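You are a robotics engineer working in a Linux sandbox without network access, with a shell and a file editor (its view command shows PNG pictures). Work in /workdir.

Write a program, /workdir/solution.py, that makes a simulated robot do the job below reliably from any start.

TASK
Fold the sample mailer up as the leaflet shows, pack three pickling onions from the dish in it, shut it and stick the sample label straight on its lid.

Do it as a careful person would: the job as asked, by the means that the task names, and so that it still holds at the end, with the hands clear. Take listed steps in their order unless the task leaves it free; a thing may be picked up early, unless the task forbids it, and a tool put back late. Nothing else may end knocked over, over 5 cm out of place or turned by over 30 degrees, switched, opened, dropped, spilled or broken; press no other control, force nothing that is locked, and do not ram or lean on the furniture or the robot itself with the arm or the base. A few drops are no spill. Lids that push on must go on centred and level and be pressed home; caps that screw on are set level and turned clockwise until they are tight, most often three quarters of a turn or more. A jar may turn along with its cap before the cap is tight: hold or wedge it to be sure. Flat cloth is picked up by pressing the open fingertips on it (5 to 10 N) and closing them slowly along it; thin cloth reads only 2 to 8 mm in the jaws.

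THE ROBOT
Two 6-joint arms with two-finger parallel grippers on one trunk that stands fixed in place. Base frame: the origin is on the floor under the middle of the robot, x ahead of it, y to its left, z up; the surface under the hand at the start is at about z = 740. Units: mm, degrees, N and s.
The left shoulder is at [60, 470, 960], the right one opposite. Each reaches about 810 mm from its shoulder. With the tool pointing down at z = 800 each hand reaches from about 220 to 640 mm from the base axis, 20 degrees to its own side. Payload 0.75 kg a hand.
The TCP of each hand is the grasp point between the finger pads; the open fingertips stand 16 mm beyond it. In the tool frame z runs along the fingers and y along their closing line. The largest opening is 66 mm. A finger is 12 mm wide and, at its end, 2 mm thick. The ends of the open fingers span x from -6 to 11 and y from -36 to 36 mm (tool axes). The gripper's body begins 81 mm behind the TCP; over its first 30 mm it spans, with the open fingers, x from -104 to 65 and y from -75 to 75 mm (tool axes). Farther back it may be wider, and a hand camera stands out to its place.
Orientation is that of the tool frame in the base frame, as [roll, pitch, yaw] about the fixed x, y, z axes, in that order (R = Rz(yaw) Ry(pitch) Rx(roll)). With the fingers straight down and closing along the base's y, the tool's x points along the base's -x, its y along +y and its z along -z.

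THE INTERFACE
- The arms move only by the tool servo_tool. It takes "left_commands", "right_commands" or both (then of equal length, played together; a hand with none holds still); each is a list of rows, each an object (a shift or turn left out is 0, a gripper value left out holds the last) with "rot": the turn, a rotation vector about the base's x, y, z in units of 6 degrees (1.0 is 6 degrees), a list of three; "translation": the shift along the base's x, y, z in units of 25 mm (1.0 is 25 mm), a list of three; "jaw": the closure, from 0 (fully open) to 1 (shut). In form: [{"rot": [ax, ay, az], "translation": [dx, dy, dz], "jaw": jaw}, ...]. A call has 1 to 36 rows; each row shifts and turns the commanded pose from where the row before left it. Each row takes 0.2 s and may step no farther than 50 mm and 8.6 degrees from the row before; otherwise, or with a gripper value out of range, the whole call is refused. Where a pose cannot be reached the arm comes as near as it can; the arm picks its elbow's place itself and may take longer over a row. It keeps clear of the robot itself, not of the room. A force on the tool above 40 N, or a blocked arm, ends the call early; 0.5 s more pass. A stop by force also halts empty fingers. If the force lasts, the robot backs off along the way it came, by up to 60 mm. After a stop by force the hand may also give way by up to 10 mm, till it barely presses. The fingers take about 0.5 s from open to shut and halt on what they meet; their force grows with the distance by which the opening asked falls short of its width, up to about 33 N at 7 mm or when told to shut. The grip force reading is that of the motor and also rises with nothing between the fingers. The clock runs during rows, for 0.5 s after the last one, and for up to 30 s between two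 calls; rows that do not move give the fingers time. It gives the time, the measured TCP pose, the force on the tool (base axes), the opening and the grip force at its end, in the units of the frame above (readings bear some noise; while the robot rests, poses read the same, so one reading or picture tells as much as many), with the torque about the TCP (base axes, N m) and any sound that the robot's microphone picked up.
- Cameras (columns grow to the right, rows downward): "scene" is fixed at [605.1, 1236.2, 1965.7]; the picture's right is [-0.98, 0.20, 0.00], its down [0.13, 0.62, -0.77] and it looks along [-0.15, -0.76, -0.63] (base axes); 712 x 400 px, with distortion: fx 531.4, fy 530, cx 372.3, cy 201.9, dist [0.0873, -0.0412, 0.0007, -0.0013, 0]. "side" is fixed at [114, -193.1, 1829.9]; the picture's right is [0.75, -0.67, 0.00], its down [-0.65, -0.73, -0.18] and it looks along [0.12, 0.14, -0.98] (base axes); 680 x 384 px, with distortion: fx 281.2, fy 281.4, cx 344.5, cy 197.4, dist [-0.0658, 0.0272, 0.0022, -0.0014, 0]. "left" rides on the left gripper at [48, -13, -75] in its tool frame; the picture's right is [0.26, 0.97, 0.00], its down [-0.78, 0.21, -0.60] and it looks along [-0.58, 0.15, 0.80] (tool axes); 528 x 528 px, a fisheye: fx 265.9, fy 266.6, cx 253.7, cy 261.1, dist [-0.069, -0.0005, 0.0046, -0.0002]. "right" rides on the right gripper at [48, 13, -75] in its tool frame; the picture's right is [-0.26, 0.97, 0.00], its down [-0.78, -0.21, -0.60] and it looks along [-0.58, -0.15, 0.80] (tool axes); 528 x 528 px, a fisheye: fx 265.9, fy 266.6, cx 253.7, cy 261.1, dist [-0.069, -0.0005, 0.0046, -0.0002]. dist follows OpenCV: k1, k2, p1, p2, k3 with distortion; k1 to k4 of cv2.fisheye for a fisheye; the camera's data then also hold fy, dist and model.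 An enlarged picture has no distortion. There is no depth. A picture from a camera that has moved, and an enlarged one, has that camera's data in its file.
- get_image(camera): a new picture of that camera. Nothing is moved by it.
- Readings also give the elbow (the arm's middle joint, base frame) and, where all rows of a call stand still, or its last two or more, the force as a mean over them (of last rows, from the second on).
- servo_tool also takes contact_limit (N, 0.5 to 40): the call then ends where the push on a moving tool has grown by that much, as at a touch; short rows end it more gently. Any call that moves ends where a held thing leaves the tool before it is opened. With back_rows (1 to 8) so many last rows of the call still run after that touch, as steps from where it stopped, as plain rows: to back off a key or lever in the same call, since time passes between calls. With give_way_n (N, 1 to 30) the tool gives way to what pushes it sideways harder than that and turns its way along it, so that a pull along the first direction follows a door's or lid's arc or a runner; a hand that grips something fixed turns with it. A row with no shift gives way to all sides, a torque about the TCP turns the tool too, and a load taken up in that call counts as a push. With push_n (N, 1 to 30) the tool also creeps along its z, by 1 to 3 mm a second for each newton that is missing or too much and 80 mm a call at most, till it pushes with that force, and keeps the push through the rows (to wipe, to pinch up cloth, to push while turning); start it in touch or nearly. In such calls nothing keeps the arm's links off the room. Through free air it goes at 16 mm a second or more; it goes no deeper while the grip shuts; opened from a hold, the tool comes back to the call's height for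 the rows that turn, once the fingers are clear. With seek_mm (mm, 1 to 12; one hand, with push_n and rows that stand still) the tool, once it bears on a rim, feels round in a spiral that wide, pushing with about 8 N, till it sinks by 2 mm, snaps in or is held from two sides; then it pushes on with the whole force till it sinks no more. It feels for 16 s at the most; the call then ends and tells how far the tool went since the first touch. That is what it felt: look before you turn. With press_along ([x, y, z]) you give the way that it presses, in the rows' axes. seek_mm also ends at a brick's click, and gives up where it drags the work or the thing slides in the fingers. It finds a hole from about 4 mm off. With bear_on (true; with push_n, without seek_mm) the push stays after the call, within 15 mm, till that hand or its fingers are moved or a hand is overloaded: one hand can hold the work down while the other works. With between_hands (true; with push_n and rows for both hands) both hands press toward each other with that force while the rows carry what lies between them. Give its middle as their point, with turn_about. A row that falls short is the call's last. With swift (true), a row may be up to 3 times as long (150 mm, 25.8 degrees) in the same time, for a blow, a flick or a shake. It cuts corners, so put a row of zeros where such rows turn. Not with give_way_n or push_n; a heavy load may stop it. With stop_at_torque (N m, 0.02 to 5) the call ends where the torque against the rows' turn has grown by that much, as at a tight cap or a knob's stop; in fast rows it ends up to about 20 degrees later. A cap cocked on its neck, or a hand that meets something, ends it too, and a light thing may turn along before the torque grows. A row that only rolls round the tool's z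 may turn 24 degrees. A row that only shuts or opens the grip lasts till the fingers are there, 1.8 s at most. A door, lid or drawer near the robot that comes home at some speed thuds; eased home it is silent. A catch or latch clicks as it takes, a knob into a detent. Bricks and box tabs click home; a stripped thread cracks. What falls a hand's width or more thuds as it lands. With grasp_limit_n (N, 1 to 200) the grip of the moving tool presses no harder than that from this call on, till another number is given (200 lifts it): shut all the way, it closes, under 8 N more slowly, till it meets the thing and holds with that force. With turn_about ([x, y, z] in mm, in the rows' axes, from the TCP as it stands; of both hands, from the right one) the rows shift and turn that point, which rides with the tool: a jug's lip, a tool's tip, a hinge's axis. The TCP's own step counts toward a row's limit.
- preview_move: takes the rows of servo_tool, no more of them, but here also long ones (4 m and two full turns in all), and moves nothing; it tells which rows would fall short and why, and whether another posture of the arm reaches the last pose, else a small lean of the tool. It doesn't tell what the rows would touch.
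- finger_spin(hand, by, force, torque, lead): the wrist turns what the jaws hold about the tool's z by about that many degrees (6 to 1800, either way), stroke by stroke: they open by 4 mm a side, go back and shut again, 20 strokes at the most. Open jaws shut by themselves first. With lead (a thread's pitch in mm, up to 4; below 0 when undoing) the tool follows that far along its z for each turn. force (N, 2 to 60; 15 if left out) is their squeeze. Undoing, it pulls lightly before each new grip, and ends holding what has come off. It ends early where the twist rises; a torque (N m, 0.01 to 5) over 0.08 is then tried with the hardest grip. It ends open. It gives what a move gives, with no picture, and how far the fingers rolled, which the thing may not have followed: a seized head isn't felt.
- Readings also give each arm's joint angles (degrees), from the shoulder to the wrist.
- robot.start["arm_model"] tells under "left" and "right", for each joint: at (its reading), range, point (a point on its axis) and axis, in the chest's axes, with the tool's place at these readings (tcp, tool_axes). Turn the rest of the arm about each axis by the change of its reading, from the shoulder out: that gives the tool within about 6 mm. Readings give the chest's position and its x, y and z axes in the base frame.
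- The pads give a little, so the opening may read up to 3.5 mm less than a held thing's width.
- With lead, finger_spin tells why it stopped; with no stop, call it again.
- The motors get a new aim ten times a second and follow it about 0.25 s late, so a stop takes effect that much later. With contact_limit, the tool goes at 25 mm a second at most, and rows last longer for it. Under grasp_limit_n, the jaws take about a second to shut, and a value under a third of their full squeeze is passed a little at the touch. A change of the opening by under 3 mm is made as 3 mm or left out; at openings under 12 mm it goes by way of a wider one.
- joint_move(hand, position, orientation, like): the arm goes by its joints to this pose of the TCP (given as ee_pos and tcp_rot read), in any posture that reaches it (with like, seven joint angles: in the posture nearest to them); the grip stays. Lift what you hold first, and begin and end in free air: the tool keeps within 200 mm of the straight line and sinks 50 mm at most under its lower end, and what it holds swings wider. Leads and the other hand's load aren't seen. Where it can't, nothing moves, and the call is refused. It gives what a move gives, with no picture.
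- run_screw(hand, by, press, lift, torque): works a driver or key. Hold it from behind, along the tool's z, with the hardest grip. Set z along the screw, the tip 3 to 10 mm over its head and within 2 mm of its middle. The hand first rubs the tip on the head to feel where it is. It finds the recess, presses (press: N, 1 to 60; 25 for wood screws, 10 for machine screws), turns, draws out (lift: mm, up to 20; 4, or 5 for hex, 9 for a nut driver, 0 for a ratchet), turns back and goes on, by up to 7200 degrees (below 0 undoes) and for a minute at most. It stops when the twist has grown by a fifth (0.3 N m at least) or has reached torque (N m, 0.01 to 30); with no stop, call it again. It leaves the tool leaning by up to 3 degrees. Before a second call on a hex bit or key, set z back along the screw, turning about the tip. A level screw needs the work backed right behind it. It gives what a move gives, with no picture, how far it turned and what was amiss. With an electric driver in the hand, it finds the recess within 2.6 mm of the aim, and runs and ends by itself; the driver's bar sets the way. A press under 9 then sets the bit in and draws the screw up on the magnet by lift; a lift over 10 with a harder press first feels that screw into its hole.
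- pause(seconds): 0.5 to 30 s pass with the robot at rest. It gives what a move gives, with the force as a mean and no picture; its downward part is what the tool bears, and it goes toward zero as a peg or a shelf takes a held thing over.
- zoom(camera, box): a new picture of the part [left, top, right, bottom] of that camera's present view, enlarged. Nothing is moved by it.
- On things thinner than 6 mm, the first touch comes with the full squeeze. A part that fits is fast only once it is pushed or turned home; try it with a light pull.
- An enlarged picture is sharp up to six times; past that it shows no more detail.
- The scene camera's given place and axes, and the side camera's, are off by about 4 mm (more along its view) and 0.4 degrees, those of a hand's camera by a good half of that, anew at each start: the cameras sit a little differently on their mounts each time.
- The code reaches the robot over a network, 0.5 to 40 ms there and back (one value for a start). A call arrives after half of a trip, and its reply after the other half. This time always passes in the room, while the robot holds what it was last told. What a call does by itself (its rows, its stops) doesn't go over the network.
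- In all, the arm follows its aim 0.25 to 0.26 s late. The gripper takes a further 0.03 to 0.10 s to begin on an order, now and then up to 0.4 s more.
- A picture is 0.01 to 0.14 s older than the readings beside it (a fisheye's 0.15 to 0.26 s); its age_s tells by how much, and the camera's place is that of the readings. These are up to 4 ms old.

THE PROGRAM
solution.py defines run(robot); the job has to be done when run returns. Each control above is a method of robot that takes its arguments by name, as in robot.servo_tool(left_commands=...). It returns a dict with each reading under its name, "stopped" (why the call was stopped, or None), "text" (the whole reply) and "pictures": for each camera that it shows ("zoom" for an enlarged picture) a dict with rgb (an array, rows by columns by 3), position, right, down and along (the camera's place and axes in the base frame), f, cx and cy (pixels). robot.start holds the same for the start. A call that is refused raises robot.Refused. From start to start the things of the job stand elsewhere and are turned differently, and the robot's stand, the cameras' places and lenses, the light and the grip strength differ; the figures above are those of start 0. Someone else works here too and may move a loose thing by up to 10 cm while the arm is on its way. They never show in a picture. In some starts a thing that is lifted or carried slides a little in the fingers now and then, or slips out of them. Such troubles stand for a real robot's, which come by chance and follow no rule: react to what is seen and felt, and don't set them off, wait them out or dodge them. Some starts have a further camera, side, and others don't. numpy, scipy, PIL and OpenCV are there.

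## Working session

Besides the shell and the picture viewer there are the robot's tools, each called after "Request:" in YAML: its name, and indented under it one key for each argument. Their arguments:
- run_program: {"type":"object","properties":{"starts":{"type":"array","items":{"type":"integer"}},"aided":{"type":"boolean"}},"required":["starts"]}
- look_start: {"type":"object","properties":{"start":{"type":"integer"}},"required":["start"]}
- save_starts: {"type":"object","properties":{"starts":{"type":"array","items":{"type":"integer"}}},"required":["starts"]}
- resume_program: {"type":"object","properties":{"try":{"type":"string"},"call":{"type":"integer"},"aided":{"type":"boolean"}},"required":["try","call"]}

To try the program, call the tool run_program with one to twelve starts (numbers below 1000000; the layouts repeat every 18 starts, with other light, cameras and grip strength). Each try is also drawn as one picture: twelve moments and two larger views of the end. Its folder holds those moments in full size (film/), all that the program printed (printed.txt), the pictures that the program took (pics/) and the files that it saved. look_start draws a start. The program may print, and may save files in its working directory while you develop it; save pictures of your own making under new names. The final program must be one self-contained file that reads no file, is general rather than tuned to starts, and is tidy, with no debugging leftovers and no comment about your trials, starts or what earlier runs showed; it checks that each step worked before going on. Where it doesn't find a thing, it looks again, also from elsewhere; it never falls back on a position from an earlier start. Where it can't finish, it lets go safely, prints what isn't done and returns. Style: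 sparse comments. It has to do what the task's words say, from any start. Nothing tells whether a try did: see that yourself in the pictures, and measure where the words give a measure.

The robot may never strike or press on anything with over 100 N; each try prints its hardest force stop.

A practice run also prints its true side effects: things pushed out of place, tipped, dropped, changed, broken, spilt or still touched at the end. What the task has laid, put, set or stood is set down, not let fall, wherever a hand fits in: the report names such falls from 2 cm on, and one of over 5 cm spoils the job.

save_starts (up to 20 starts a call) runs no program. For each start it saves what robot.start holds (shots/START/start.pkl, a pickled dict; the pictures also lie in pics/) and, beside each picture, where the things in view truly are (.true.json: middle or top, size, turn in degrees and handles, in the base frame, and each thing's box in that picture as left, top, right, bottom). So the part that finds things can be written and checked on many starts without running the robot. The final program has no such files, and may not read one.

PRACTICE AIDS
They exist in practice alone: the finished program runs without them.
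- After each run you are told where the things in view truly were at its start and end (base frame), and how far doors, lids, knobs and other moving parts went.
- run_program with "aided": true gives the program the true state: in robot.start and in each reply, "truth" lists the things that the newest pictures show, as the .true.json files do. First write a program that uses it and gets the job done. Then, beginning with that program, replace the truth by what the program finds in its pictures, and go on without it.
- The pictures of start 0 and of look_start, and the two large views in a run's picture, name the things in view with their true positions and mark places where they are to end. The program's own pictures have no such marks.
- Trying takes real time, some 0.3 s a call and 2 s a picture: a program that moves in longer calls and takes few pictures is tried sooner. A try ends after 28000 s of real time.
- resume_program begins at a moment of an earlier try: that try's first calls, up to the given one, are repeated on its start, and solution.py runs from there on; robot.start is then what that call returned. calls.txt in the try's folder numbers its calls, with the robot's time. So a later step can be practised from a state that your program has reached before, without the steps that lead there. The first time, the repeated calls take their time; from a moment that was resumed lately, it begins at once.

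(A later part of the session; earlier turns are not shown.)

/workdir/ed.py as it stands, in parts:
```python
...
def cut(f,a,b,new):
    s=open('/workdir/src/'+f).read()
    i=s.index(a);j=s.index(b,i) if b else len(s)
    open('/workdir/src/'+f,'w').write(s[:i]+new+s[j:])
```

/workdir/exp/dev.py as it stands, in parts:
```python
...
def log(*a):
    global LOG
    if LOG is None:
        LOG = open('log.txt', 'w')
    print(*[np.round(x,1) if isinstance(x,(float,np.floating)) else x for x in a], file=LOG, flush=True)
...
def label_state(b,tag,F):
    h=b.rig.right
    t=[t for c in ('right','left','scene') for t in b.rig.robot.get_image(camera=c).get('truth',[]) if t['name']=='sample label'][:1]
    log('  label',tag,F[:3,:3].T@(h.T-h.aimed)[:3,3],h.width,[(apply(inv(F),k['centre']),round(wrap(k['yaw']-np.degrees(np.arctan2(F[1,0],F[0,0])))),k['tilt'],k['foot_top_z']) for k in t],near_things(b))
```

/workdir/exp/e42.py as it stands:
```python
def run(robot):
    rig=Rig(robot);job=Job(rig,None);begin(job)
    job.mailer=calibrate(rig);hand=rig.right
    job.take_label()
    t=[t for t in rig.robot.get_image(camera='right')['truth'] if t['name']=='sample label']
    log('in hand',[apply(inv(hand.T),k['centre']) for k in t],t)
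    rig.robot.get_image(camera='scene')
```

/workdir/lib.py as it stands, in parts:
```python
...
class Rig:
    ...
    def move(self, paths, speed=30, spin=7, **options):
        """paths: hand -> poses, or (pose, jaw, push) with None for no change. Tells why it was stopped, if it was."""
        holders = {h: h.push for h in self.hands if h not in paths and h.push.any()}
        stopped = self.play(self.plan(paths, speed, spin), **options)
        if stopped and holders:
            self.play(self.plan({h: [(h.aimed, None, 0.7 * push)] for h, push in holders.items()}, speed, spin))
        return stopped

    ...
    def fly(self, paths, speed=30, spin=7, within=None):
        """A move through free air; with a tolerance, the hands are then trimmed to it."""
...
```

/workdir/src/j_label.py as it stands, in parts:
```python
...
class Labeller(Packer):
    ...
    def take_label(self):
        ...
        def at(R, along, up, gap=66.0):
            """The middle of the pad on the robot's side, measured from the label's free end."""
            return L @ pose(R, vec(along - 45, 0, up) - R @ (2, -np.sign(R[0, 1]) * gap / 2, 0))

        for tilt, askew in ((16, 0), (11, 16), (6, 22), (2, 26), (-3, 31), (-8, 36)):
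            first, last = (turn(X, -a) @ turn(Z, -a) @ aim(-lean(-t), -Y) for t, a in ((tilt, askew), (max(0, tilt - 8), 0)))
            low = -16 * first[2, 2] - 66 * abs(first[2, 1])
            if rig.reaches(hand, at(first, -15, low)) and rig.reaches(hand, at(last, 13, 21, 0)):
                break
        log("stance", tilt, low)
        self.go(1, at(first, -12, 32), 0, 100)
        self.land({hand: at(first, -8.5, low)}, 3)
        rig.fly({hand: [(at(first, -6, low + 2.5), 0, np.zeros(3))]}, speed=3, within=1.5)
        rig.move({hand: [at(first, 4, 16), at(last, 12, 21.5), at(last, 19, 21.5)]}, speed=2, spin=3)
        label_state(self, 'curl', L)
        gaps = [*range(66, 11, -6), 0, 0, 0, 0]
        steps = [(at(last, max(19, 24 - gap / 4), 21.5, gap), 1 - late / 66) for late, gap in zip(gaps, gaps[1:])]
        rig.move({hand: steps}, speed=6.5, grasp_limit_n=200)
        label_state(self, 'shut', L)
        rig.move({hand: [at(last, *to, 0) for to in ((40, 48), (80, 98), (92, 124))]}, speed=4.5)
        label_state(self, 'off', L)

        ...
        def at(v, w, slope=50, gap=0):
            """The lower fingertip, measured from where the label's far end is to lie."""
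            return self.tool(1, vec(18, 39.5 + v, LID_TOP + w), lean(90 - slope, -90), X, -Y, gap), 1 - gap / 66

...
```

Request:
run_program:
  starts: [121,129,132,124,31,108]
  aided: true

```text
start 121: the program ran to its end; ended at 64 s after 66 calls; force stops 0; side effects: ship label is still touched; picture: runs/135_start121/film.png
truly, at the start (base frame, mm): sample mailer middle [324.0, -72.0, 741.0], turned -81.0 degrees; pickling onion middle [346.0, 261.0, 765.0], turned -86.0 degrees; sample mailer inside top [328.0, -72.0, 743.0], turned -81.0 degrees; pickling onion middle [271.0, 261.0, 764.0], turned -86.0 degrees; pickling onion middle [422.0, 270.0, 763.0], turned -86.0 degrees; sample label middle [254.0, -446.0, 815.0], turned -94.0 degrees; sample mailer front wall middle [236.0, -87.0, 741.0], turned to 0.0 degrees (shut 90.0, open 0.0); sample mailer right front ear middle [257.0, -205.0, 741.0], turned to -0.0 degrees (shut 90.0, open 0.0); sample mailer left front ear middle [218.0, 32.0, 741.0], turned to -0.0 degrees (shut 90.0, open 0.0); sample mailer left inner wall middle [291.0, 127.0, 741.0], turned to 0.0 degrees (shut 90.0, open 0.0); sample mailer right outer wall middle [345.0, -202.0, 741.0], turned to -0.0 degrees (shut 90.0, open 0.0); sample mailer back wall middle [412.0, -58.0, 741.0], turned to -0.0 degrees (shut 90.0, open 0.0); dish middle [346.0, 265.0, 749.0], turned -86.0 degrees; sample mailer left outer wall middle [302.0, 57.0, 741.0], turned to -0.0 degrees (shut 90.0, open 0.0); sample mailer left wall top middle [297.0, 92.0, 741.0], turned to 0.0 degrees (shut 90.0, open 0.0); sample mailer right wall top middle [351.0, -237.0, 741.0], turned to 0.0 degrees (shut 90.0, open 0.0)
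truly, at the end (base frame, mm): sample mailer middle [324.0, -72.0, 741.0], turned -81.0 degrees; pickling onion middle [346.0, 261.0, 765.0], turned -86.0 degrees; sample mailer inside top [328.0, -72.0, 743.0], turned -81.0 degrees; pickling onion middle [271.0, 261.0, 764.0], turned -86.0 degrees; pickling onion middle [422.0, 270.0, 763.0], turned -86.0 degrees; sample label middle [300.0, -449.0, 903.0], turned -94.0 degrees; label feeder middle [291.0, -449.0, 777.0], turned -94.0 degrees; dish middle [346.0, 265.0, 749.0], turned -86.0 degrees; sample mailer right inner wall middle [357.0, -272.0, 741.0], turned to 0.0 degrees (shut 90.0, open 0.0); sample mailer right wall top middle [351.0, -237.0, 741.0], turned to 0.0 degrees (shut 90.0, open 0.0); sample mailer right front ear middle [257.0, -205.0, 741.0], turned to -0.0 degrees (shut 90.0, open 0.0); sample mailer left inner wall middle [291.0, 127.0, 741.0], turned to 0.0 degrees (shut 90.0, open 0.0); sample mailer right outer wall middle [345.0, -202.0, 741.0], turned to -0.0 degrees (shut 90.0, open 0.0); sample mailer left wall top middle [297.0, 92.0, 741.0], turned to 0.0 degrees (shut 90.0, open 0.0); sample mailer right back ear middle [430.0, -177.0, 741.0], turned to 0.0 degrees (shut 90.0, open 0.0); sample mailer left outer wall middle [302.0, 57.0, 741.0], turned to -0.0 degrees (shut 90.0, open 0.0)
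truly, parts that move: sample mailer front wall turns from 90 (shut) to 0 (open) degrees: 0 at the start, 0 to 0 on the way, 0 at the end; sample mailer right front ear turns from 90 (shut) to 0 (open) degrees: -0 at the start, -0 to -0 on the way, -0 at the end; sample mailer left front ear turns from 90 (shut) to 0 (open) degrees: -0 at the start, -0 to -0 on the way, -0 at the end; sample mailer left inner wall turns from 90 (shut) to 0 (open) degrees: 0 at the start, 0 to 0 on the way, 0 at the end; sample mailer right outer wall turns from 90 (shut) to 0 (open) degrees: -0 at the start, -0 to -0 on the way, -0 at the end; sample mailer back wall turns from 90 (shut) to 0 (open) degrees: -0 at the start, -0 to -0 on the way, -0 at the end; sample mailer left outer wall turns from 90 (shut) to 0 (open) degrees: -0 at the start, -0 to -0 on the way, -0 at the end; sample mailer left wall top turns from 90 (shut) to 0 (open) degrees: 0 at the start, 0 to 0 on the way, 0 at the end

start 129: the program ran to its end; ended at 61 s after 61 calls; force stops 0; side effects: ship label is still touched; picture: runs/135_start129/film.png
truly, at the start (base frame, mm): sample mailer middle [292.0, -5.0, 741.0], turned -128.0 degrees; pickling onion middle [365.0, 387.0, 763.0], turned 42.0 degrees; sample mailer inside top [295.0, -7.0, 743.0], turned -128.0 degrees; pickling onion middle [420.0, 334.0, 765.0], turned 42.0 degrees; pickling onion middle [467.0, 274.0, 764.0], turned 42.0 degrees; sample label middle [290.0, -420.0, 815.0], turned -82.0 degrees; sample mailer back wall middle [363.0, -59.0, 741.0], turned to -0.0 degrees (shut 90.0, open 0.0); sample mailer right outer wall middle [212.0, -108.0, 741.0], turned to -0.0 degrees (shut 90.0, open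 0.0); sample mailer right back ear middle [288.0, -153.0, 741.0], turned to 0.0 degrees (shut 90.0, open 0.0); dish middle [416.0, 330.0, 749.0], turned 42.0 degrees; sample mailer front wall middle [222.0, 50.0, 741.0], turned to 0.0 degrees (shut 90.0, open 0.0); sample mailer right wall top middle [190.0, -136.0, 741.0], turned to 0.0 degrees (shut 90.0, open 0.0); sample mailer right front ear middle [149.0, -46.0, 741.0], turned to -0.0 degrees (shut 90.0, open 0.0); sample mailer lid middle [432.0, -113.0, 741.0], turned to -0.0 degrees (shut 90.0, open 0.0); sample mailer right inner wall middle [168.0, -164.0, 741.0], turned to 0.0 degrees (shut 90.0, open 0.0); sample mailer left outer wall middle [373.0, 99.0, 741.0], turned to -0.0 degrees (shut 90.0, open 0.0)
truly, at the end (base frame, mm): sample mailer middle [292.0, -5.0, 741.0], turned -128.0 degrees; pickling onion middle [365.0, 387.0, 763.0], turned 42.0 degrees; sample mailer inside top [295.0, -7.0, 743.0], turned -128.0 degrees; pickling onion middle [420.0, 334.0, 765.0], turned 42.0 degrees; pickling onion middle [467.0, 274.0, 764.0], turned 42.0 degrees; sample label middle [340.0, -412.0, 902.0], turned -81.0 degrees; label feeder middle [327.0, -414.0, 777.0], turned -82.0 degrees; dish middle [416.0, 330.0, 749.0], turned 42.0 degrees; sample mailer right lid wing middle [364.0, -201.0, 741.0], turned to 0.0 degrees (shut 90.0, open 0.0); sample mailer left front ear middle [297.0, 144.0, 741.0], turned to -0.0 degrees (shut 90.0, open 0.0); sample mailer left inner wall middle [416.0, 155.0, 741.0], turned to 0.0 degrees (shut 90.0, open 0.0); sample mailer left wall top middle [395.0, 127.0, 741.0], turned to 0.0 degrees (shut 90.0, open 0.0); sample mailer right back ear middle [288.0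, -153.0, 741.0], turned to 0.0 degrees (shut 90.0, open 0.0); sample mailer left outer wall middle [373.0, 99.0, 741.0], turned to -0.0 degrees (shut 90.0, open 0.0); sample mailer tuck flap middle [498.0, -164.0, 741.0], turned to -0.0 degrees (shut 90.0, open 0.0); sample mailer right inner wall middle [168.0, -164.0, 741.0], turned to 0.0 degrees (shut 90.0, open 0.0)
truly, parts that move: sample mailer back wall turns from 90 (shut) to 0 (open) degrees: -0 at the start, -0 to -0 on the way, -0 at the end; sample mailer right outer wall turns from 90 (shut) to 0 (open) degrees: -0 at the start, -0 to -0 on the way, -0 at the end; sample mailer right back ear turns from 90 (shut) to 0 (open) degrees: 0 at the start, 0 to 0 on the way, 0 at the end; sample mailer front wall turns from 90 (shut) to 0 (open) degrees: 0 at the start, 0 to 0 on the way, 0 at the end; sample mailer right wall top turns from 90 (shut) to 0 (open) degrees: 0 at the start, 0 to 0 on the way, 0 at the end; sample mailer right front ear turns from 90 (shut) to 0 (open) degrees: -0 at the start, -0 to -0 on the way, -0 at the end; sample mailer lid turns from 90 (shut) to 0 (open) degrees: -0 at the start, -0 to -0 on the way, -0 at the end; sample mailer right inner wall turns from 90 (shut) to 0 (open) degrees: 0 at the start, 0 to 0 on the way, 0 at the end

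start 132: the program ran to its end; ended at 62 s after 62 calls; force stops 0; side effects: none; picture: runs/135_start132/film.png
truly, at the start (base frame, mm): sample mailer middle [257.0, -26.0, 741.0], turned -119.0 degrees; pickling onion middle [319.0, 399.0, 763.0], turned -16.0 degrees; sample mailer inside top [261.0, -28.0, 743.0], turned -119.0 degrees; pickling onion middle [303.0, 324.0, 765.0], turned -16.0 degrees; pickling onion middle [277.0, 253.0, 764.0], turned -16.0 degrees; sample label middle [310.0, -417.0, 815.0], turned -89.0 degrees; sample mailer back wall middle [335.0, -70.0, 741.0], turned to -0.0 degrees (shut 90.0, open 0.0); sample mailer lid middle [412.0, -112.0, 741.0], turned to -0.0 degrees (shut 90.0, open 0.0); sample mailer right back ear middle [276.0, -174.0, 741.0], turned to 0.0 degrees (shut 90.0, open 0.0); sample mailer right lid wing middle [358.0, -209.0, 741.0], turned to 0.0 degrees (shut 90.0, open 0.0); sample mailer left back ear middle [392.0, 36.0, 741.0], turned to 0.0 degrees (shut 90.0, open 0.0); sample mailer left lid wing middle [465.0, -15.0, 741.0], turned to 0.0 degrees (shut 90.0, open 0.0); sample mailer right outer wall middle [194.0, -141.0, 741.0], turned to -0.0 degrees (shut 90.0, open 0.0); sample mailer tuck flap middle [485.0, -152.0, 741.0], turned to -0.0 degrees (shut 90.0, open 0.0); dish middle [298.0, 326.0, 749.0], turned -16.0 degrees; sample mailer left outer wall middle [321.0, 88.0, 741.0], turned to -0.0 degrees (shut 90.0, open 0.0)
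truly, at the end (base frame, mm): sample mailer middle [257.0, -26.0, 741.0], turned -119.0 degrees; pickling onion middle [319.0, 399.0, 763.0], turned -16.0 degrees; sample mailer inside top [261.0, -28.0, 743.0], turned -119.0 degrees; pickling onion middle [303.0, 324.0, 765.0], turned -16.0 degrees; pickling onion middle [277.0, 253.0, 764.0], turned -16.0 degrees; sample label middle [338.0, -418.0, 815.0], turned -90.0 degrees; label feeder middle [348.0, -416.0, 777.0], turned -89.0 degrees; dish middle [298.0, 326.0, 749.0], turned -16.0 degrees; sample mailer right lid wing middle [358.0, -209.0, 741.0], turned to 0.0 degrees (shut 90.0, open 0.0); sample mailer left inner wall middle [355.0, 150.0, 741.0], turned to 0.0 degrees (shut 90.0, open 0.0); sample mailer left wall top middle [338.0, 120.0, 741.0], turned to 0.0 degrees (shut 90.0, open 0.0); sample mailer right back ear middle [276.0, -174.0, 741.0], turned to 0.0 degrees (shut 90.0, open 0.0); sample mailer left front ear middle [239.0, 121.0, 741.0], turned to -0.0 degrees (shut 90.0, open 0.0); sample mailer left outer wall middle [321.0, 88.0, 741.0], turned to -0.0 degrees (shut 90.0, open 0.0); sample mailer right inner wall middle [159.0, -203.0, 741.0], turned to 0.0 degrees (shut 90.0, open 0.0); sample mailer tuck flap middle [485.0, -152.0, 741.0], turned to -0.0 degrees (shut 90.0, open 0.0)
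truly, parts that move: sample mailer back wall turns from 90 (shut) to 0 (open) degrees: -0 at the start, -0 to -0 on the way, -0 at the end; sample mailer lid turns from 90 (shut) to 0 (open) degrees: -0 at the start, -0 to -0 on the way, -0 at the end; sample mailer right back ear turns from 90 (shut) to 0 (open) degrees: 0 at the start, 0 to 0 on the way, 0 at the end; sample mailer right lid wing turns from 90 (shut) to 0 (open) degrees: 0 at the start, 0 to 0 on the way, 0 at the end; sample mailer left back ear turns from 90 (shut) to 0 (open) degrees: 0 at the start, 0 to 0 on the way, 0 at the end; sample mailer left lid wing turns from 90 (shut) to 0 (open) degrees: 0 at the start, 0 to 0 on the way, 0 at the end; sample mailer right outer wall turns from 90 (shut) to 0 (open) degrees: -0 at the start, -0 to -0 on the way, -0 at the end; sample mailer tuck flap turns from 90 (shut) to 0 (open) degrees: -0 at the start, -0 to -0 on the way, -0 at the end

start 124: the program ran to its end; ended at 64 s after 66 calls; force stops 0; side effects: ship label is still touched; picture: runs/135_start124/film.png
truly, at the start (base frame, mm): sample mailer middle [251.0, -28.0, 741.0], turned -77.0 degrees; pickling onion middle [300.0, 266.0, 763.0], turned 99.0 degrees; sample mailer inside top [255.0, -27.0, 743.0], turned -77.0 degrees; pickling onion middle [374.0, 282.0, 765.0], turned 99.0 degrees; pickling onion middle [450.0, 288.0, 764.0], turned 99.0 degrees; sample label middle [319.0, -439.0, 815.0], turned -66.0 degrees; dish middle [375.0, 277.0, 749.0], turned 99.0 degrees; sample mailer back wall middle [338.0, -7.0, 741.0], turned to -0.0 degrees (shut 90.0, open 0.0); sample mailer right outer wall middle [281.0, -155.0, 741.0], turned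 to -0.0 degrees (shut 90.0, open 0.0); sample mailer right back ear middle [364.0, -124.0, 741.0], turned to 0.0 degrees (shut 90.0, open 0.0); sample mailer front wall middle [165.0, -49.0, 741.0], turned to 0.0 degrees (shut 90.0, open 0.0); sample mailer left lid wing middle [397.0, 121.0, 741.0], turned to 0.0 degrees (shut 90.0, open 0.0); sample mailer right wall top middle [290.0, -190.0, 741.0], turned to 0.0 degrees (shut 90.0, open 0.0); sample mailer right front ear middle [194.0, -165.0, 741.0], turned to -0.0 degrees (shut 90.0, open 0.0); sample mailer right inner wall middle [298.0, -225.0, 741.0], turned to 0.0 degrees (shut 90.0, open 0.0); sample mailer lid middle [422.0, 13.0, 741.0], turned to -0.0 degrees (shut 90.0, open 0.0)
truly, at the end (base frame, mm): sample mailer middle [251.0, -28.0, 741.0], turned -77.0 degrees; pickling onion middle [300.0, 266.0, 763.0], turned 99.0 degrees; sample mailer inside top [255.0, -27.0, 743.0], turned -77.0 degrees; pickling onion middle [374.0, 282.0, 765.0], turned 99.0 degrees; pickling onion middle [450.0, 288.0, 764.0], turned 99.0 degrees; sample label middle [368.0, -419.0, 904.0], turned -66.0 degrees; label feeder middle [354.0, -424.0, 777.0], turned -66.0 degrees; dish middle [375.0, 277.0, 749.0], turned 99.0 degrees; sample mailer right inner wall middle [298.0, -225.0, 741.0], turned to 0.0 degrees (shut 90.0, open 0.0); sample mailer right wall top middle [290.0, -190.0, 741.0], turned to 0.0 degrees (shut 90.0, open 0.0); sample mailer left inner wall middle [204.0, 169.0, 741.0], turned to 0.0 degrees (shut 90.0, open 0.0); sample mailer left lid wing middle [397.0, 121.0, 741.0], turned to 0.0 degrees (shut 90.0, open 0.0); sample mailer left back ear middle [308.0, 109.0, 741.0], turned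 to 0.0 degrees (shut 90.0, open 0.0); sample mailer left wall top middle [212.0, 134.0, 741.0], turned to 0.0 degrees (shut 90.0, open 0.0); sample mailer right outer wall middle [281.0, -155.0, 741.0], turned to -0.0 degrees (shut 90.0, open 0.0); sample mailer right back ear middle [364.0, -124.0, 741.0], turned to 0.0 degrees (shut 90.0, open 0.0)
truly, parts that move: sample mailer back wall turns from 90 (shut) to 0 (open) degrees: -0 at the start, -0 to -0 on the way, -0 at the end; sample mailer right outer wall turns from 90 (shut) to 0 (open) degrees: -0 at the start, -0 to -0 on the way, -0 at the end; sample mailer right back ear turns from 90 (shut) to 0 (open) degrees: 0 at the start, 0 to 0 on the way, 0 at the end; sample mailer front wall turns from 90 (shut) to 0 (open) degrees: 0 at the start, 0 to 0 on the way, 0 at the end; sample mailer left lid wing turns from 90 (shut) to 0 (open) degrees: 0 at the start, 0 to 0 on the way, 0 at the end; sample mailer right wall top turns from 90 (shut) to 0 (open) degrees: 0 at the start, 0 to 0 on the way, 0 at the end; sample mailer right front ear turns from 90 (shut) to 0 (open) degrees: -0 at the start, -0 to -0 on the way, -0 at the end; sample mailer right inner wall turns from 90 (shut) to 0 (open) degrees: 0 at the start, 0 to 0 on the way, 0 at the end

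start 31: the program ran to its end; ended at 61 s after 64 calls; force stops 0; side effects: ship label is still touched; picture: runs/135_start31/film.png
truly, at the start (base frame, mm): sample mailer middle [324.0, -72.0, 741.0], turned -81.0 degrees; pickling onion middle [346.0, 261.0, 765.0], turned -86.0 degrees; sample mailer inside top [328.0, -72.0, 743.0], turned -81.0 degrees; pickling onion middle [271.0, 261.0, 764.0], turned -86.0 degrees; pickling onion middle [422.0, 270.0, 763.0], turned -86.0 degrees; sample label middle [254.0, -446.0, 815.0], turned -94.0 degrees; dish middle [346.0, 265.0, 749.0], turned -86.0 degrees; sample mailer left inner wall middle [291.0, 127.0, 741.0], turned to 0.0 degrees (shut 90.0, open 0.0); sample mailer right outer wall middle [345.0, -202.0, 741.0], turned to -0.0 degrees (shut 90.0, open 0.0); sample mailer left wall top middle [297.0, 92.0, 741.0], turned to 0.0 degrees (shut 90.0, open 0.0); sample mailer right front ear middle [257.0, -205.0, 741.0], turned to -0.0 degrees (shut 90.0, open 0.0); sample mailer front wall middle [236.0, -87.0, 741.0], turned to 0.0 degrees (shut 90.0, open 0.0); sample mailer left back ear middle [391.0, 60.0, 741.0], turned to 0.0 degrees (shut 90.0, open 0.0); sample mailer right wall top middle [351.0, -237.0, 741.0], turned to 0.0 degrees (shut 90.0, open 0.0); sample mailer right back ear middle [430.0, -177.0, 741.0], turned to 0.0 degrees (shut 90.0, open 0.0); sample mailer left outer wall middle [302.0, 57.0, 741.0], turned to -0.0 degrees (shut 90.0, open 0.0)
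truly, at the end (base frame, mm): sample mailer middle [324.0, -72.0, 741.0], turned -81.0 degrees; pickling onion middle [346.0, 261.0, 765.0], turned -86.0 degrees; sample mailer inside top [328.0, -72.0, 743.0], turned -81.0 degrees; pickling onion middle [271.0, 261.0, 764.0], turned -86.0 degrees; pickling onion middle [422.0, 270.0, 763.0], turned -86.0 degrees; sample label middle [301.0, -449.0, 907.0], turned -94.0 degrees; label feeder middle [291.0, -449.0, 777.0], turned -94.0 degrees; dish middle [346.0, 265.0, 749.0], turned -86.0 degrees; sample mailer right inner wall middle [357.0, -272.0, 741.0], turned to 0.0 degrees (shut 90.0, open 0.0); sample mailer right wall top middle [351.0, -237.0, 741.0], turned to 0.0 degrees (shut 90.0, open 0.0); sample mailer right front ear middle [257.0, -205.0, 741.0], turned to -0.0 degrees (shut 90.0, open 0.0); sample mailer left inner wall middle [291.0, 127.0, 741.0], turned to 0.0 degrees (shut 90.0, open 0.0); sample mailer right outer wall middle [345.0, -202.0, 741.0], turned to -0.0 degrees (shut 90.0, open 0.0); sample mailer left wall top middle [297.0, 92.0, 741.0], turned to 0.0 degrees (shut 90.0, open 0.0); sample mailer right back ear middle [430.0, -177.0, 741.0], turned to 0.0 degrees (shut 90.0, open 0.0); sample mailer left outer wall middle [302.0, 57.0, 741.0], turned to -0.0 degrees (shut 90.0, open 0.0)
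truly, parts that move: sample mailer left inner wall turns from 90 (shut) to 0 (open) degrees: 0 at the start, 0 to 0 on the way, 0 at the end; sample mailer right outer wall turns from 90 (shut) to 0 (open) degrees: -0 at the start, -0 to -0 on the way, -0 at the end; sample mailer left wall top turns from 90 (shut) to 0 (open) degrees: 0 at the start, 0 to 0 on the way, 0 at the end; sample mailer right front ear turns from 90 (shut) to 0 (open) degrees: -0 at the start, -0 to -0 on the way, -0 at the end; sample mailer front wall turns from 90 (shut) to 0 (open) degrees: 0 at the start, 0 to 0 on the way, 0 at the end; sample mailer left back ear turns from 90 (shut) to 0 (open) degrees: 0 at the start, 0 to 0 on the way, 0 at the end; sample mailer right wall top turns from 90 (shut) to 0 (open) degrees: 0 at the start, 0 to 0 on the way, 0 at the end; sample mailer right back ear turns from 90 (shut) to 0 (open) degrees: 0 at the start, 0 to 0 on the way, 0 at the end

start 108: the program ran to its end; ended at 64 s after 64 calls; force stops 0; side effects: none; picture: runs/135_start108/film.png
truly, at the start (base frame, mm): sample mailer middle [288.0, 24.0, 741.0], turned -59.0 degrees; pickling onion middle [442.0, 295.0, 763.0], turned -97.0 degrees; sample mailer inside top [292.0, 27.0, 743.0], turned -59.0 degrees; pickling onion middle [291.0, 313.0, 764.0], turned -97.0 degrees; pickling onion middle [366.0, 299.0, 765.0], turned -97.0 degrees; sample label middle [315.0, -438.0, 815.0], turned -63.0 degrees; sample mailer right outer wall middle [356.0, -88.0, 741.0], turned to -0.0 degrees (shut 90.0, open 0.0); sample mailer right wall top middle [374.0, -119.0, 741.0], turned to 0.0 degrees (shut 90.0, open 0.0); sample mailer right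 back ear middle [425.0, -33.0, 741.0], turned to 0.0 degrees (shut 90.0, open 0.0); sample mailer right front ear middle [275.0, -124.0, 741.0], turned to -0.0 degrees (shut 90.0, open 0.0); sample mailer right inner wall middle [392.0, -149.0, 741.0], turned to 0.0 degrees (shut 90.0, open 0.0); sample mailer back wall middle [365.0, 70.0, 741.0], turned to -0.0 degrees (shut 90.0, open 0.0); sample mailer front wall middle [212.0, -21.0, 741.0], turned to 0.0 degrees (shut 90.0, open 0.0); sample mailer left lid wing middle [382.0, 211.0, 741.0], turned to 0.0 degrees (shut 90.0, open 0.0); dish middle [366.0, 304.0, 749.0], turned -97.0 degrees; sample mailer left back ear middle [301.0, 172.0, 741.0], turned to 0.0 degrees (shut 90.0, open 0.0)
truly, at the end (base frame, mm): sample mailer middle [288.0, 24.0, 741.0], turned -59.0 degrees; pickling onion middle [442.0, 295.0, 763.0], turned -97.0 degrees; sample mailer inside top [292.0, 27.0, 743.0], turned -59.0 degrees; pickling onion middle [291.0, 313.0, 764.0], turned -97.0 degrees; pickling onion middle [366.0, 299.0, 765.0], turned -97.0 degrees; sample label middle [335.0, -427.0, 815.0], turned -63.0 degrees; label feeder middle [349.0, -420.0, 777.0], turned -63.0 degrees; dish middle [366.0, 304.0, 749.0], turned -97.0 degrees; sample mailer left lid wing middle [382.0, 211.0, 741.0], turned to 0.0 degrees (shut 90.0, open 0.0); sample mailer left back ear middle [301.0, 172.0, 741.0], turned to 0.0 degrees (shut 90.0, open 0.0); sample mailer left inner wall middle [184.0, 198.0, 741.0], turned to 0.0 degrees (shut 90.0, open 0.0); sample mailer left wall top middle [202.0, 167.0, 741.0], turned to 0.0 degrees (shut 90.0, open 0.0); sample mailer left outer wall middle [221.0, 137.0, 741.0], turned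 to -0.0 degrees (shut 90.0, open 0.0); sample mailer right inner wall middle [392.0, -149.0, 741.0], turned to 0.0 degrees (shut 90.0, open 0.0); sample mailer lid middle [439.0, 115.0, 741.0], turned to -0.0 degrees (shut 90.0, open 0.0); sample mailer tuck flap middle [511.0, 159.0, 741.0], turned to -0.0 degrees (shut 90.0, open 0.0)
truly, parts that move: sample mailer right outer wall turns from 90 (shut) to 0 (open) degrees: -0 at the start, -0 to -0 on the way, -0 at the end; sample mailer right wall top turns from 90 (shut) to 0 (open) degrees: 0 at the start, 0 to 0 on the way, 0 at the end; sample mailer right back ear turns from 90 (shut) to 0 (open) degrees: 0 at the start, 0 to 0 on the way, 0 at the end; sample mailer right front ear turns from 90 (shut) to 0 (open) degrees: -0 at the start, -0 to -0 on the way, -0 at the end; sample mailer right inner wall turns from 90 (shut) to 0 (open) degrees: 0 at the start, 0 to 0 on the way, 0 at the end; sample mailer back wall turns from 90 (shut) to 0 (open) degrees: -0 at the start, -0 to -0 on the way, -0 at the end; sample mailer front wall turns from 90 (shut) to 0 (open) degrees: 0 at the start, 0 to 0 on the way, 0 at the end; sample mailer left lid wing turns from 90 (shut) to 0 (open) degrees: 0 at the start, 0 to 0 on the way, 0 at the end
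```

```bash
cd /workdir; for d in runs/135_*; do echo $d; grep "stance\|  label\|touch r\|in hand\|SHORT\|STOP" $d/log.txt | sed 's/array//g; s/  */ /g' | cut -c1-120; done
```

```text
runs/135_start108
stance 16 -2.8
 touch right [5.9 1.9 1.6 1.2] xy [1. 0.] [-12.3 -4.3 25.6]
 label curl [-2.3 0.8 -2.1] 66.1 [(([25.6, -3.7, 0. ]), -90, 0, [815.0, 816.0])] 
 label shut [-0.1 0. -1.3] 0.0 [(([25.6, -3.7, 0. ]), -90, 0, [815.0, 815.0])] 
 label off [-0.9 0.5 -1.6] 0.0 [(([25.6, -3.7, 0. ]), -90, 0, [815.0, 815.0])] 
in hand [([ 6.2, 37.4, 118.3])] [{'name': 'sample label', 'centre': [335.0, -427.0, 815.0], 'size': [60.0, 90.0, 0.0], '
runs/135_start121
stance -8 -1.6
 touch right [5.6 1.7 1.2 0.8] xy [ 0.3 -0.4] [-2.1 2.4 20.2]
 label curl [ 0.1 -1.2 0.7] 66.0 [(([ 6.8, -0.1, 14. ]), -90, 0, [815.0, 843.0])] 
 label shut [ 2.5 -0.1 1.9] 0.0 [(([10.8, 0.2, 15. ]), -90, 0, [815.0, 845.0])] 
 label off [-1.2 -0.8 2.1] 0.0 [(([44.9, 0.3, 88. ]), -90, 90, [858.0, 948.0])] 
in hand [([ 0.9, 0.9, 38.1])] [{'name': 'sample label', 'centre': [300.0, -449.0, 903.0], 'size': [60.0, 90.0, 0.0], 'ya
runs/135_start124
stance 16 -2.8
 touch right [ 5.6 1.8 0.1 -0.2 -0.6] xy [1.8 1.8] [-10. -1.7 21.5]
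 label curl [-6.1 -0.2 -0.9] 66.0 [(([-0.3, 5.4, 14. ]), -90, 0, [815.0, 842.0])] 
 label shut [0.4 1.6 0.3] 0.3 [(([ 4.7, 4.3, 15. ]), -90, 0, [815.0, 845.0])] 
 label off [ 1. -0.2 -0. ] 0.3 [(([46.8, 2.9, 88. ]), -90, 83, [858.0, 948.0])] 
in hand [([-1.3, 6.2, 35.5])] [{'name': 'sample label', 'centre': [368.0, -419.0, 903.0], 'size': [60.0, 90.0, 0.0], 'ya
runs/135_start129
stance 16 -2.8
 touch right [6.2 1.7 1.4 0.9] xy [1.6 0.1] [-12.1 -2.4 28.5]
 label curl [-7.2 -0.1 -1.1] 66.0 [(([ 7.2, 2. , 11. ]), -90, 0, [815.0, 837.0])] 
 label shut [2.1 0.9 1.1] 0.0 [(([14.2, 1.9, 15. ]), -90, 0, [815.0, 845.0])] 
 label off [0. 0.3 0.5] 0.0 [(([53.7, 2.2, 87. ]), -89, 83, [858.0, 947.0])] 
in hand [([ 0.2, -1.4, 38.1])] [{'name': 'sample label', 'centre': [340.0, -412.0, 902.0], 'size': [60.0, 90.0, 0.0], 'y
runs/135_start132
stance 16 -2.8
 touch right [6.7 2.2 1.4 1.1] xy [2.5 0.5] [-13.1 -0.2 26.4]
 label curl [-2.3 0.4 -0.6] 66.1 [(([11.8, -3.9, 10. ]), -90, 13, [815.0, 836.0])] 
 label shut [ 0.5 -0.4 -0.8] 0.0 [(([24.8, -5.1, 0. ]), -91, 0, [815.0, 815.0])] 
 label off [ 0.1 -0.5 -0.6] 0.0 [(([24.8, -5.1, 0. ]), -91, 0, [815.0, 815.0])] 
in hand [([ 7. , 38.7, 119.2])] [{'name': 'sample label', 'centre': [338.0, -418.0, 815.0], 'size': [60.0, 90.0, 0.0], '
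runs/135_start31
stance -3 -0.6
 touch right [5.8 2. 0.5 0.1] xy [ 1.1 -0.2] [-3.2 2.9 19. ]
 label curl [-0.3 -0.1 -0.7] 66.0 [(([ 7.7, 1.1, 20. ]), -91, 24, [815.0, 854.0])] 
 label shut [ 0.7 -0.2 -0.8] 0.2 [(([ 9.7, 1.3, 17. ]), -91, 6, [815.0, 849.0])] 
 label off [-0.4 -0.3 -0.6] 0.2 [(([46.8, 1.4, 92. ]), -91, 89, [862.0, 952.0])] 
in hand [([ 0.2, -0.1, 31.4])] [{'name': 'sample label', 'centre': [301.0, -449.0, 907.0], 'size': [60.0, 90.0, 0.0], 'y
```

```bash
cd /workdir; python3 - <<'E'
from ed import *
cut('j_label.py','        rig.fly({hand: [(at(first, -6, low + 2.5)','        label_state(self, \'shut\', L)','''        rig.fly({hand: [(at(first, -6, low + 2.5), 0, np.zeros(3)), at(first, 3, low + 2.5)]}, speed=2, within=1.5)
        label_state(self, 'push', L)
        rig.move({hand: [at(first, 7, 10), at(first, 12, 18)]}, speed=2)
        label_state(self, 'half', L)
        rig.fly({hand: [at(first, 18, 23), at(last, 22, 22.5)]}, speed=2, spin=3, within=1.5)
        label_state(self, 'curl', L)
        gaps = [*range(66, 11, -6), 0, 0, 0, 0]
        steps = [(at(last, max(22, 26 - gap / 4), 22.5, gap), 1 - late / 66) for late, gap in zip(gaps, gaps[1:])]
        rig.move({hand: steps}, speed=6.5, grasp_limit_n=200)
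''')
E
./mk.sh exp/dev.py exp/e42.py; cat > lab.sh <<'E'
for d in runs/$1_*; do echo $d; grep "stance\|  label\|touch r\|in hand\|SHORT\|STOP" $d/log.txt | sed 's/array//g; s/  */ /g; s/\[{.*//' | cut -c1-100; done
E
```

```text
(no output)
```

Request:
run_program:
  starts: [108,132,129,121]
  aided: true

```text
start 108: the program ran to its end; ended at 67 s after 71 calls; force stops 0; side effects: ship label is still touched; picture: runs/136_start108/film.png
truly, at the start (base frame, mm): sample mailer middle [288.0, 24.0, 741.0], turned -59.0 degrees; pickling onion middle [442.0, 295.0, 763.0], turned -97.0 degrees; sample mailer inside top [292.0, 27.0, 743.0], turned -59.0 degrees; pickling onion middle [291.0, 313.0, 764.0], turned -97.0 degrees; pickling onion middle [366.0, 299.0, 765.0], turned -97.0 degrees; sample label middle [315.0, -438.0, 815.0], turned -63.0 degrees; sample mailer right outer wall middle [356.0, -88.0, 741.0], turned to -0.0 degrees (shut 90.0, open 0.0); sample mailer right wall top middle [374.0, -119.0, 741.0], turned to 0.0 degrees (shut 90.0, open 0.0); sample mailer right back ear middle [425.0, -33.0, 741.0], turned to 0.0 degrees (shut 90.0, open 0.0); sample mailer right front ear middle [275.0, -124.0, 741.0], turned to -0.0 degrees (shut 90.0, open 0.0); sample mailer right inner wall middle [392.0, -149.0, 741.0], turned to 0.0 degrees (shut 90.0, open 0.0); sample mailer back wall middle [365.0, 70.0, 741.0], turned to -0.0 degrees (shut 90.0, open 0.0); sample mailer front wall middle [212.0, -21.0, 741.0], turned to 0.0 degrees (shut 90.0, open 0.0); sample mailer left lid wing middle [382.0, 211.0, 741.0], turned to 0.0 degrees (shut 90.0, open 0.0); dish middle [366.0, 304.0, 749.0], turned -97.0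 degrees; sample mailer left back ear middle [301.0, 172.0, 741.0], turned to 0.0 degrees (shut 90.0, open 0.0)
truly, at the end (base frame, mm): sample mailer middle [288.0, 24.0, 741.0], turned -59.0 degrees; pickling onion middle [442.0, 295.0, 763.0], turned -97.0 degrees; sample mailer inside top [292.0, 27.0, 743.0], turned -59.0 degrees; pickling onion middle [291.0, 313.0, 764.0], turned -97.0 degrees; pickling onion middle [366.0, 299.0, 765.0], turned -97.0 degrees; sample label middle [361.0, -415.0, 908.0], turned -62.0 degrees; label feeder middle [349.0, -420.0, 777.0], turned -63.0 degrees; dish middle [366.0, 304.0, 749.0], turned -97.0 degrees; sample mailer left lid wing middle [382.0, 211.0, 741.0], turned to 0.0 degrees (shut 90.0, open 0.0); sample mailer left back ear middle [301.0, 172.0, 741.0], turned to 0.0 degrees (shut 90.0, open 0.0); sample mailer left inner wall middle [184.0, 198.0, 741.0], turned to 0.0 degrees (shut 90.0, open 0.0); sample mailer left wall top middle [202.0, 167.0, 741.0], turned to 0.0 degrees (shut 90.0, open 0.0); sample mailer left outer wall middle [221.0, 137.0, 741.0], turned to -0.0 degrees (shut 90.0, open 0.0); sample mailer right inner wall middle [392.0, -149.0, 741.0], turned to 0.0 degrees (shut 90.0, open 0.0); sample mailer lid middle [439.0, 115.0, 741.0], turned to -0.0 degrees (shut 90.0, open 0.0); sample mailer tuck flap middle [511.0, 159.0, 741.0], turned to -0.0 degrees (shut 90.0, open 0.0)
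truly, parts that move: sample mailer right outer wall turns from 90 (shut) to 0 (open) degrees: -0 at the start, -0 to -0 on the way, -0 at the end; sample mailer right wall top turns from 90 (shut) to 0 (open) degrees: 0 at the start, 0 to 0 on the way, 0 at the end; sample mailer right back ear turns from 90 (shut) to 0 (open) degrees: 0 at the start, 0 to 0 on the way, 0 at the end; sample mailer right front ear turns from 90 (shut) to 0 (open) degrees: -0 at the start, -0 to -0 on the way, -0 at the end; sample mailer right inner wall turns from 90 (shut) to 0 (open) degrees: 0 at the start, 0 to 0 on the way, 0 at the end; sample mailer back wall turns from 90 (shut) to 0 (open) degrees: -0 at the start, -0 to -0 on the way, -0 at the end; sample mailer front wall turns from 90 (shut) to 0 (open) degrees: 0 at the start, 0 to 0 on the way, 0 at the end; sample mailer left lid wing turns from 90 (shut) to 0 (open) degrees: 0 at the start, 0 to 0 on the way, 0 at the end

start 132: the program ran to its end; ended at 68 s after 73 calls; force stops 0; side effects: ship label is still touched; picture: runs/136_start132/film.png
truly, at the start (base frame, mm): sample mailer middle [257.0, -26.0, 741.0], turned -119.0 degrees; pickling onion middle [319.0, 399.0, 763.0], turned -16.0 degrees; sample mailer inside top [261.0, -28.0, 743.0], turned -119.0 degrees; pickling onion middle [303.0, 324.0, 765.0], turned -16.0 degrees; pickling onion middle [277.0, 253.0, 764.0], turned -16.0 degrees; sample label middle [310.0, -417.0, 815.0], turned -89.0 degrees; sample mailer back wall middle [335.0, -70.0, 741.0], turned to -0.0 degrees (shut 90.0, open 0.0); sample mailer lid middle [412.0, -112.0, 741.0], turned to -0.0 degrees (shut 90.0, open 0.0); sample mailer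 right back ear middle [276.0, -174.0, 741.0], turned to 0.0 degrees (shut 90.0, open 0.0); sample mailer right lid wing middle [358.0, -209.0, 741.0], turned to 0.0 degrees (shut 90.0, open 0.0); sample mailer left back ear middle [392.0, 36.0, 741.0], turned to 0.0 degrees (shut 90.0, open 0.0); sample mailer left lid wing middle [465.0, -15.0, 741.0], turned to 0.0 degrees (shut 90.0, open 0.0); sample mailer right outer wall middle [194.0, -141.0, 741.0], turned to -0.0 degrees (shut 90.0, open 0.0); sample mailer tuck flap middle [485.0, -152.0, 741.0], turned to -0.0 degrees (shut 90.0, open 0.0); dish middle [298.0, 326.0, 749.0], turned -16.0 degrees; sample mailer left outer wall middle [321.0, 88.0, 741.0], turned to -0.0 degrees (shut 90.0, open 0.0)
truly, at the end (base frame, mm): sample mailer middle [257.0, -26.0, 741.0], turned -119.0 degrees; pickling onion middle [319.0, 399.0, 763.0], turned -16.0 degrees; sample mailer inside top [261.0, -28.0, 743.0], turned -119.0 degrees; pickling onion middle [303.0, 324.0, 765.0], turned -16.0 degrees; pickling onion middle [277.0, 253.0, 764.0], turned -16.0 degrees; sample label middle [363.0, -418.0, 904.0], turned -89.0 degrees; label feeder middle [348.0, -416.0, 777.0], turned -89.0 degrees; dish middle [298.0, 326.0, 749.0], turned -16.0 degrees; sample mailer right lid wing middle [358.0, -209.0, 741.0], turned to 0.0 degrees (shut 90.0, open 0.0); sample mailer left inner wall middle [355.0, 150.0, 741.0], turned to 0.0 degrees (shut 90.0, open 0.0); sample mailer left wall top middle [338.0, 120.0, 741.0], turned to 0.0 degrees (shut 90.0, open 0.0); sample mailer right back ear middle [276.0, -174.0, 741.0], turned to 0.0 degrees (shut 90.0, open 0.0); sample mailer left front ear middle [239.0, 121.0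, 741.0], turned to -0.0 degrees (shut 90.0, open 0.0); sample mailer left outer wall middle [321.0, 88.0, 741.0], turned to -0.0 degrees (shut 90.0, open 0.0); sample mailer right inner wall middle [159.0, -203.0, 741.0], turned to 0.0 degrees (shut 90.0, open 0.0); sample mailer tuck flap middle [485.0, -152.0, 741.0], turned to -0.0 degrees (shut 90.0, open 0.0)
truly, parts that move: sample mailer back wall turns from 90 (shut) to 0 (open) degrees: -0 at the start, -0 to -0 on the way, -0 at the end; sample mailer lid turns from 90 (shut) to 0 (open) degrees: -0 at the start, -0 to -0 on the way, -0 at the end; sample mailer right back ear turns from 90 (shut) to 0 (open) degrees: 0 at the start, 0 to 0 on the way, 0 at the end; sample mailer right lid wing turns from 90 (shut) to 0 (open) degrees: 0 at the start, 0 to 0 on the way, 0 at the end; sample mailer left back ear turns from 90 (shut) to 0 (open) degrees: 0 at the start, 0 to 0 on the way, 0 at the end; sample mailer left lid wing turns from 90 (shut) to 0 (open) degrees: 0 at the start, 0 to 0 on the way, 0 at the end; sample mailer right outer wall turns from 90 (shut) to 0 (open) degrees: -0 at the start, -0 to -0 on the way, -0 at the end; sample mailer tuck flap turns from 90 (shut) to 0 (open) degrees: -0 at the start, -0 to -0 on the way, -0 at the end

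start 129: the program ran to its end; ended at 63 s after 67 calls; force stops 0; side effects: ship label is still touched; picture: runs/136_start129/film.png
truly, at the start (base frame, mm): sample mailer middle [292.0, -5.0, 741.0], turned -128.0 degrees; pickling onion middle [365.0, 387.0, 763.0], turned 42.0 degrees; sample mailer inside top [295.0, -7.0, 743.0], turned -128.0 degrees; pickling onion middle [420.0, 334.0, 765.0], turned 42.0 degrees; pickling onion middle [467.0, 274.0, 764.0], turned 42.0 degrees; sample label middle [290.0, -420.0, 815.0], turned -82.0 degrees; sample mailer back wall middle [363.0, -59.0, 741.0], turned to -0.0 degrees (shut 90.0, open 0.0); sample mailer right outer wall middle [212.0, -108.0, 741.0], turned to -0.0 degrees (shut 90.0, open 0.0); sample mailer right back ear middle [288.0, -153.0, 741.0], turned to 0.0 degrees (shut 90.0, open 0.0); dish middle [416.0, 330.0, 749.0], turned 42.0 degrees; sample mailer front wall middle [222.0, 50.0, 741.0], turned to 0.0 degrees (shut 90.0, open 0.0); sample mailer right wall top middle [190.0, -136.0, 741.0], turned to 0.0 degrees (shut 90.0, open 0.0); sample mailer right front ear middle [149.0, -46.0, 741.0], turned to -0.0 degrees (shut 90.0, open 0.0); sample mailer lid middle [432.0, -113.0, 741.0], turned to -0.0 degrees (shut 90.0, open 0.0); sample mailer right inner wall middle [168.0, -164.0, 741.0], turned to 0.0 degrees (shut 90.0, open 0.0); sample mailer left outer wall middle [373.0, 99.0, 741.0], turned to -0.0 degrees (shut 90.0, open 0.0)
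truly, at the end (base frame, mm): sample mailer middle [292.0, -5.0, 741.0], turned -128.0 degrees; pickling onion middle [365.0, 387.0, 763.0], turned 42.0 degrees; sample mailer inside top [295.0, -7.0, 743.0], turned -128.0 degrees; pickling onion middle [420.0, 334.0, 765.0], turned 42.0 degrees; pickling onion middle [467.0, 274.0, 764.0], turned 42.0 degrees; sample label middle [340.0, -412.0, 903.0], turned -82.0 degrees; label feeder middle [327.0, -414.0, 777.0], turned -82.0 degrees; dish middle [416.0, 330.0, 749.0], turned 42.0 degrees; sample mailer right lid wing middle [364.0, -201.0, 741.0], turned to 0.0 degrees (shut 90.0, open 0.0); sample mailer left front ear middle [297.0, 144.0, 741.0], turned to -0.0 degrees (shut 90.0, open 0.0); sample mailer left inner wall middle [416.0, 155.0, 741.0], turned to 0.0 degrees (shut 90.0, open 0.0); sample mailer left wall top middle [395.0, 127.0, 741.0], turned to 0.0 degrees (shut 90.0, open 0.0); sample mailer right back ear middle [288.0, -153.0, 741.0], turned to 0.0 degrees (shut 90.0, open 0.0); sample mailer left outer wall middle [373.0, 99.0, 741.0], turned to -0.0 degrees (shut 90.0, open 0.0); sample mailer tuck flap middle [498.0, -164.0, 741.0], turned to -0.0 degrees (shut 90.0, open 0.0); sample mailer right inner wall middle [168.0, -164.0, 741.0], turned to 0.0 degrees (shut 90.0, open 0.0)
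truly, parts that move: sample mailer back wall turns from 90 (shut) to 0 (open) degrees: -0 at the start, -0 to -0 on the way, -0 at the end; sample mailer right outer wall turns from 90 (shut) to 0 (open) degrees: -0 at the start, -0 to -0 on the way, -0 at the end; sample mailer right back ear turns from 90 (shut) to 0 (open) degrees: 0 at the start, 0 to 0 on the way, 0 at the end; sample mailer front wall turns from 90 (shut) to 0 (open) degrees: 0 at the start, 0 to 0 on the way, 0 at the end; sample mailer right wall top turns from 90 (shut) to 0 (open) degrees: 0 at the start, 0 to 0 on the way, 0 at the end; sample mailer right front ear turns from 90 (shut) to 0 (open) degrees: -0 at the start, -0 to -0 on the way, -0 at the end; sample mailer lid turns from 90 (shut) to 0 (open) degrees: -0 at the start, -0 to -0 on the way, -0 at the end; sample mailer right inner wall turns from 90 (shut) to 0 (open) degrees: 0 at the start, 0 to 0 on the way, 0 at the end

start 121: the program ran to its end; ended at 67 s after 74 calls; force stops 0; side effects: ship label is still touched; picture: runs/136_start121/film.png
truly, at the start (base frame, mm): sample mailer middle [324.0, -72.0, 741.0], turned -81.0 degrees; pickling onion middle [346.0, 261.0, 765.0], turned -86.0 degrees; sample mailer inside top [328.0, -72.0, 743.0], turned -81.0 degrees; pickling onion middle [271.0, 261.0, 764.0], turned -86.0 degrees; pickling onion middle [422.0, 270.0, 763.0], turned -86.0 degrees; sample label middle [254.0, -446.0, 815.0], turned -94.0 degrees; sample mailer front wall middle [236.0, -87.0, 741.0], turned to 0.0 degrees (shut 90.0, open 0.0); sample mailer right front ear middle [257.0, -205.0, 741.0], turned to -0.0 degrees (shut 90.0, open 0.0); sample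 mailer left front ear middle [218.0, 32.0, 741.0], turned to -0.0 degrees (shut 90.0, open 0.0); sample mailer left inner wall middle [291.0, 127.0, 741.0], turned to 0.0 degrees (shut 90.0, open 0.0); sample mailer right outer wall middle [345.0, -202.0, 741.0], turned to -0.0 degrees (shut 90.0, open 0.0); sample mailer back wall middle [412.0, -58.0, 741.0], turned to -0.0 degrees (shut 90.0, open 0.0); dish middle [346.0, 265.0, 749.0], turned -86.0 degrees; sample mailer left outer wall middle [302.0, 57.0, 741.0], turned to -0.0 degrees (shut 90.0, open 0.0); sample mailer left wall top middle [297.0, 92.0, 741.0], turned to 0.0 degrees (shut 90.0, open 0.0); sample mailer right wall top middle [351.0, -237.0, 741.0], turned to 0.0 degrees (shut 90.0, open 0.0)
truly, at the end (base frame, mm): sample mailer middle [324.0, -72.0, 741.0], turned -81.0 degrees; pickling onion middle [346.0, 261.0, 765.0], turned -86.0 degrees; sample mailer inside top [328.0, -72.0, 743.0], turned -81.0 degrees; pickling onion middle [271.0, 261.0, 764.0], turned -86.0 degrees; pickling onion middle [422.0, 270.0, 763.0], turned -86.0 degrees; sample label middle [301.0, -449.0, 909.0], turned -94.0 degrees; label feeder middle [291.0, -449.0, 777.0], turned -94.0 degrees; dish middle [346.0, 265.0, 749.0], turned -86.0 degrees; sample mailer right inner wall middle [357.0, -272.0, 741.0], turned to 0.0 degrees (shut 90.0, open 0.0); sample mailer right wall top middle [351.0, -237.0, 741.0], turned to 0.0 degrees (shut 90.0, open 0.0); sample mailer right front ear middle [257.0, -205.0, 741.0], turned to -0.0 degrees (shut 90.0, open 0.0); sample mailer right outer wall middle [345.0, -202.0, 741.0], turned to -0.0 degrees (shut 90.0, open 0.0); sample mailer left inner wall middle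 [291.0, 127.0, 741.0], turned to 0.0 degrees (shut 90.0, open 0.0); sample mailer left wall top middle [297.0, 92.0, 741.0], turned to 0.0 degrees (shut 90.0, open 0.0); sample mailer right back ear middle [430.0, -177.0, 741.0], turned to 0.0 degrees (shut 90.0, open 0.0); sample mailer left outer wall middle [302.0, 57.0, 741.0], turned to -0.0 degrees (shut 90.0, open 0.0)
truly, parts that move: sample mailer front wall turns from 90 (shut) to 0 (open) degrees: 0 at the start, 0 to 0 on the way, 0 at the end; sample mailer right front ear turns from 90 (shut) to 0 (open) degrees: -0 at the start, -0 to -0 on the way, -0 at the end; sample mailer left front ear turns from 90 (shut) to 0 (open) degrees: -0 at the start, -0 to -0 on the way, -0 at the end; sample mailer left inner wall turns from 90 (shut) to 0 (open) degrees: 0 at the start, 0 to 0 on the way, 0 at the end; sample mailer right outer wall turns from 90 (shut) to 0 (open) degrees: -0 at the start, -0 to -0 on the way, -0 at the end; sample mailer back wall turns from 90 (shut) to 0 (open) degrees: -0 at the start, -0 to -0 on the way, -0 at the end; sample mailer left outer wall turns from 90 (shut) to 0 (open) degrees: -0 at the start, -0 to -0 on the way, -0 at the end; sample mailer left wall top turns from 90 (shut) to 0 (open) degrees: 0 at the start, 0 to 0 on the way, 0 at the end
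```

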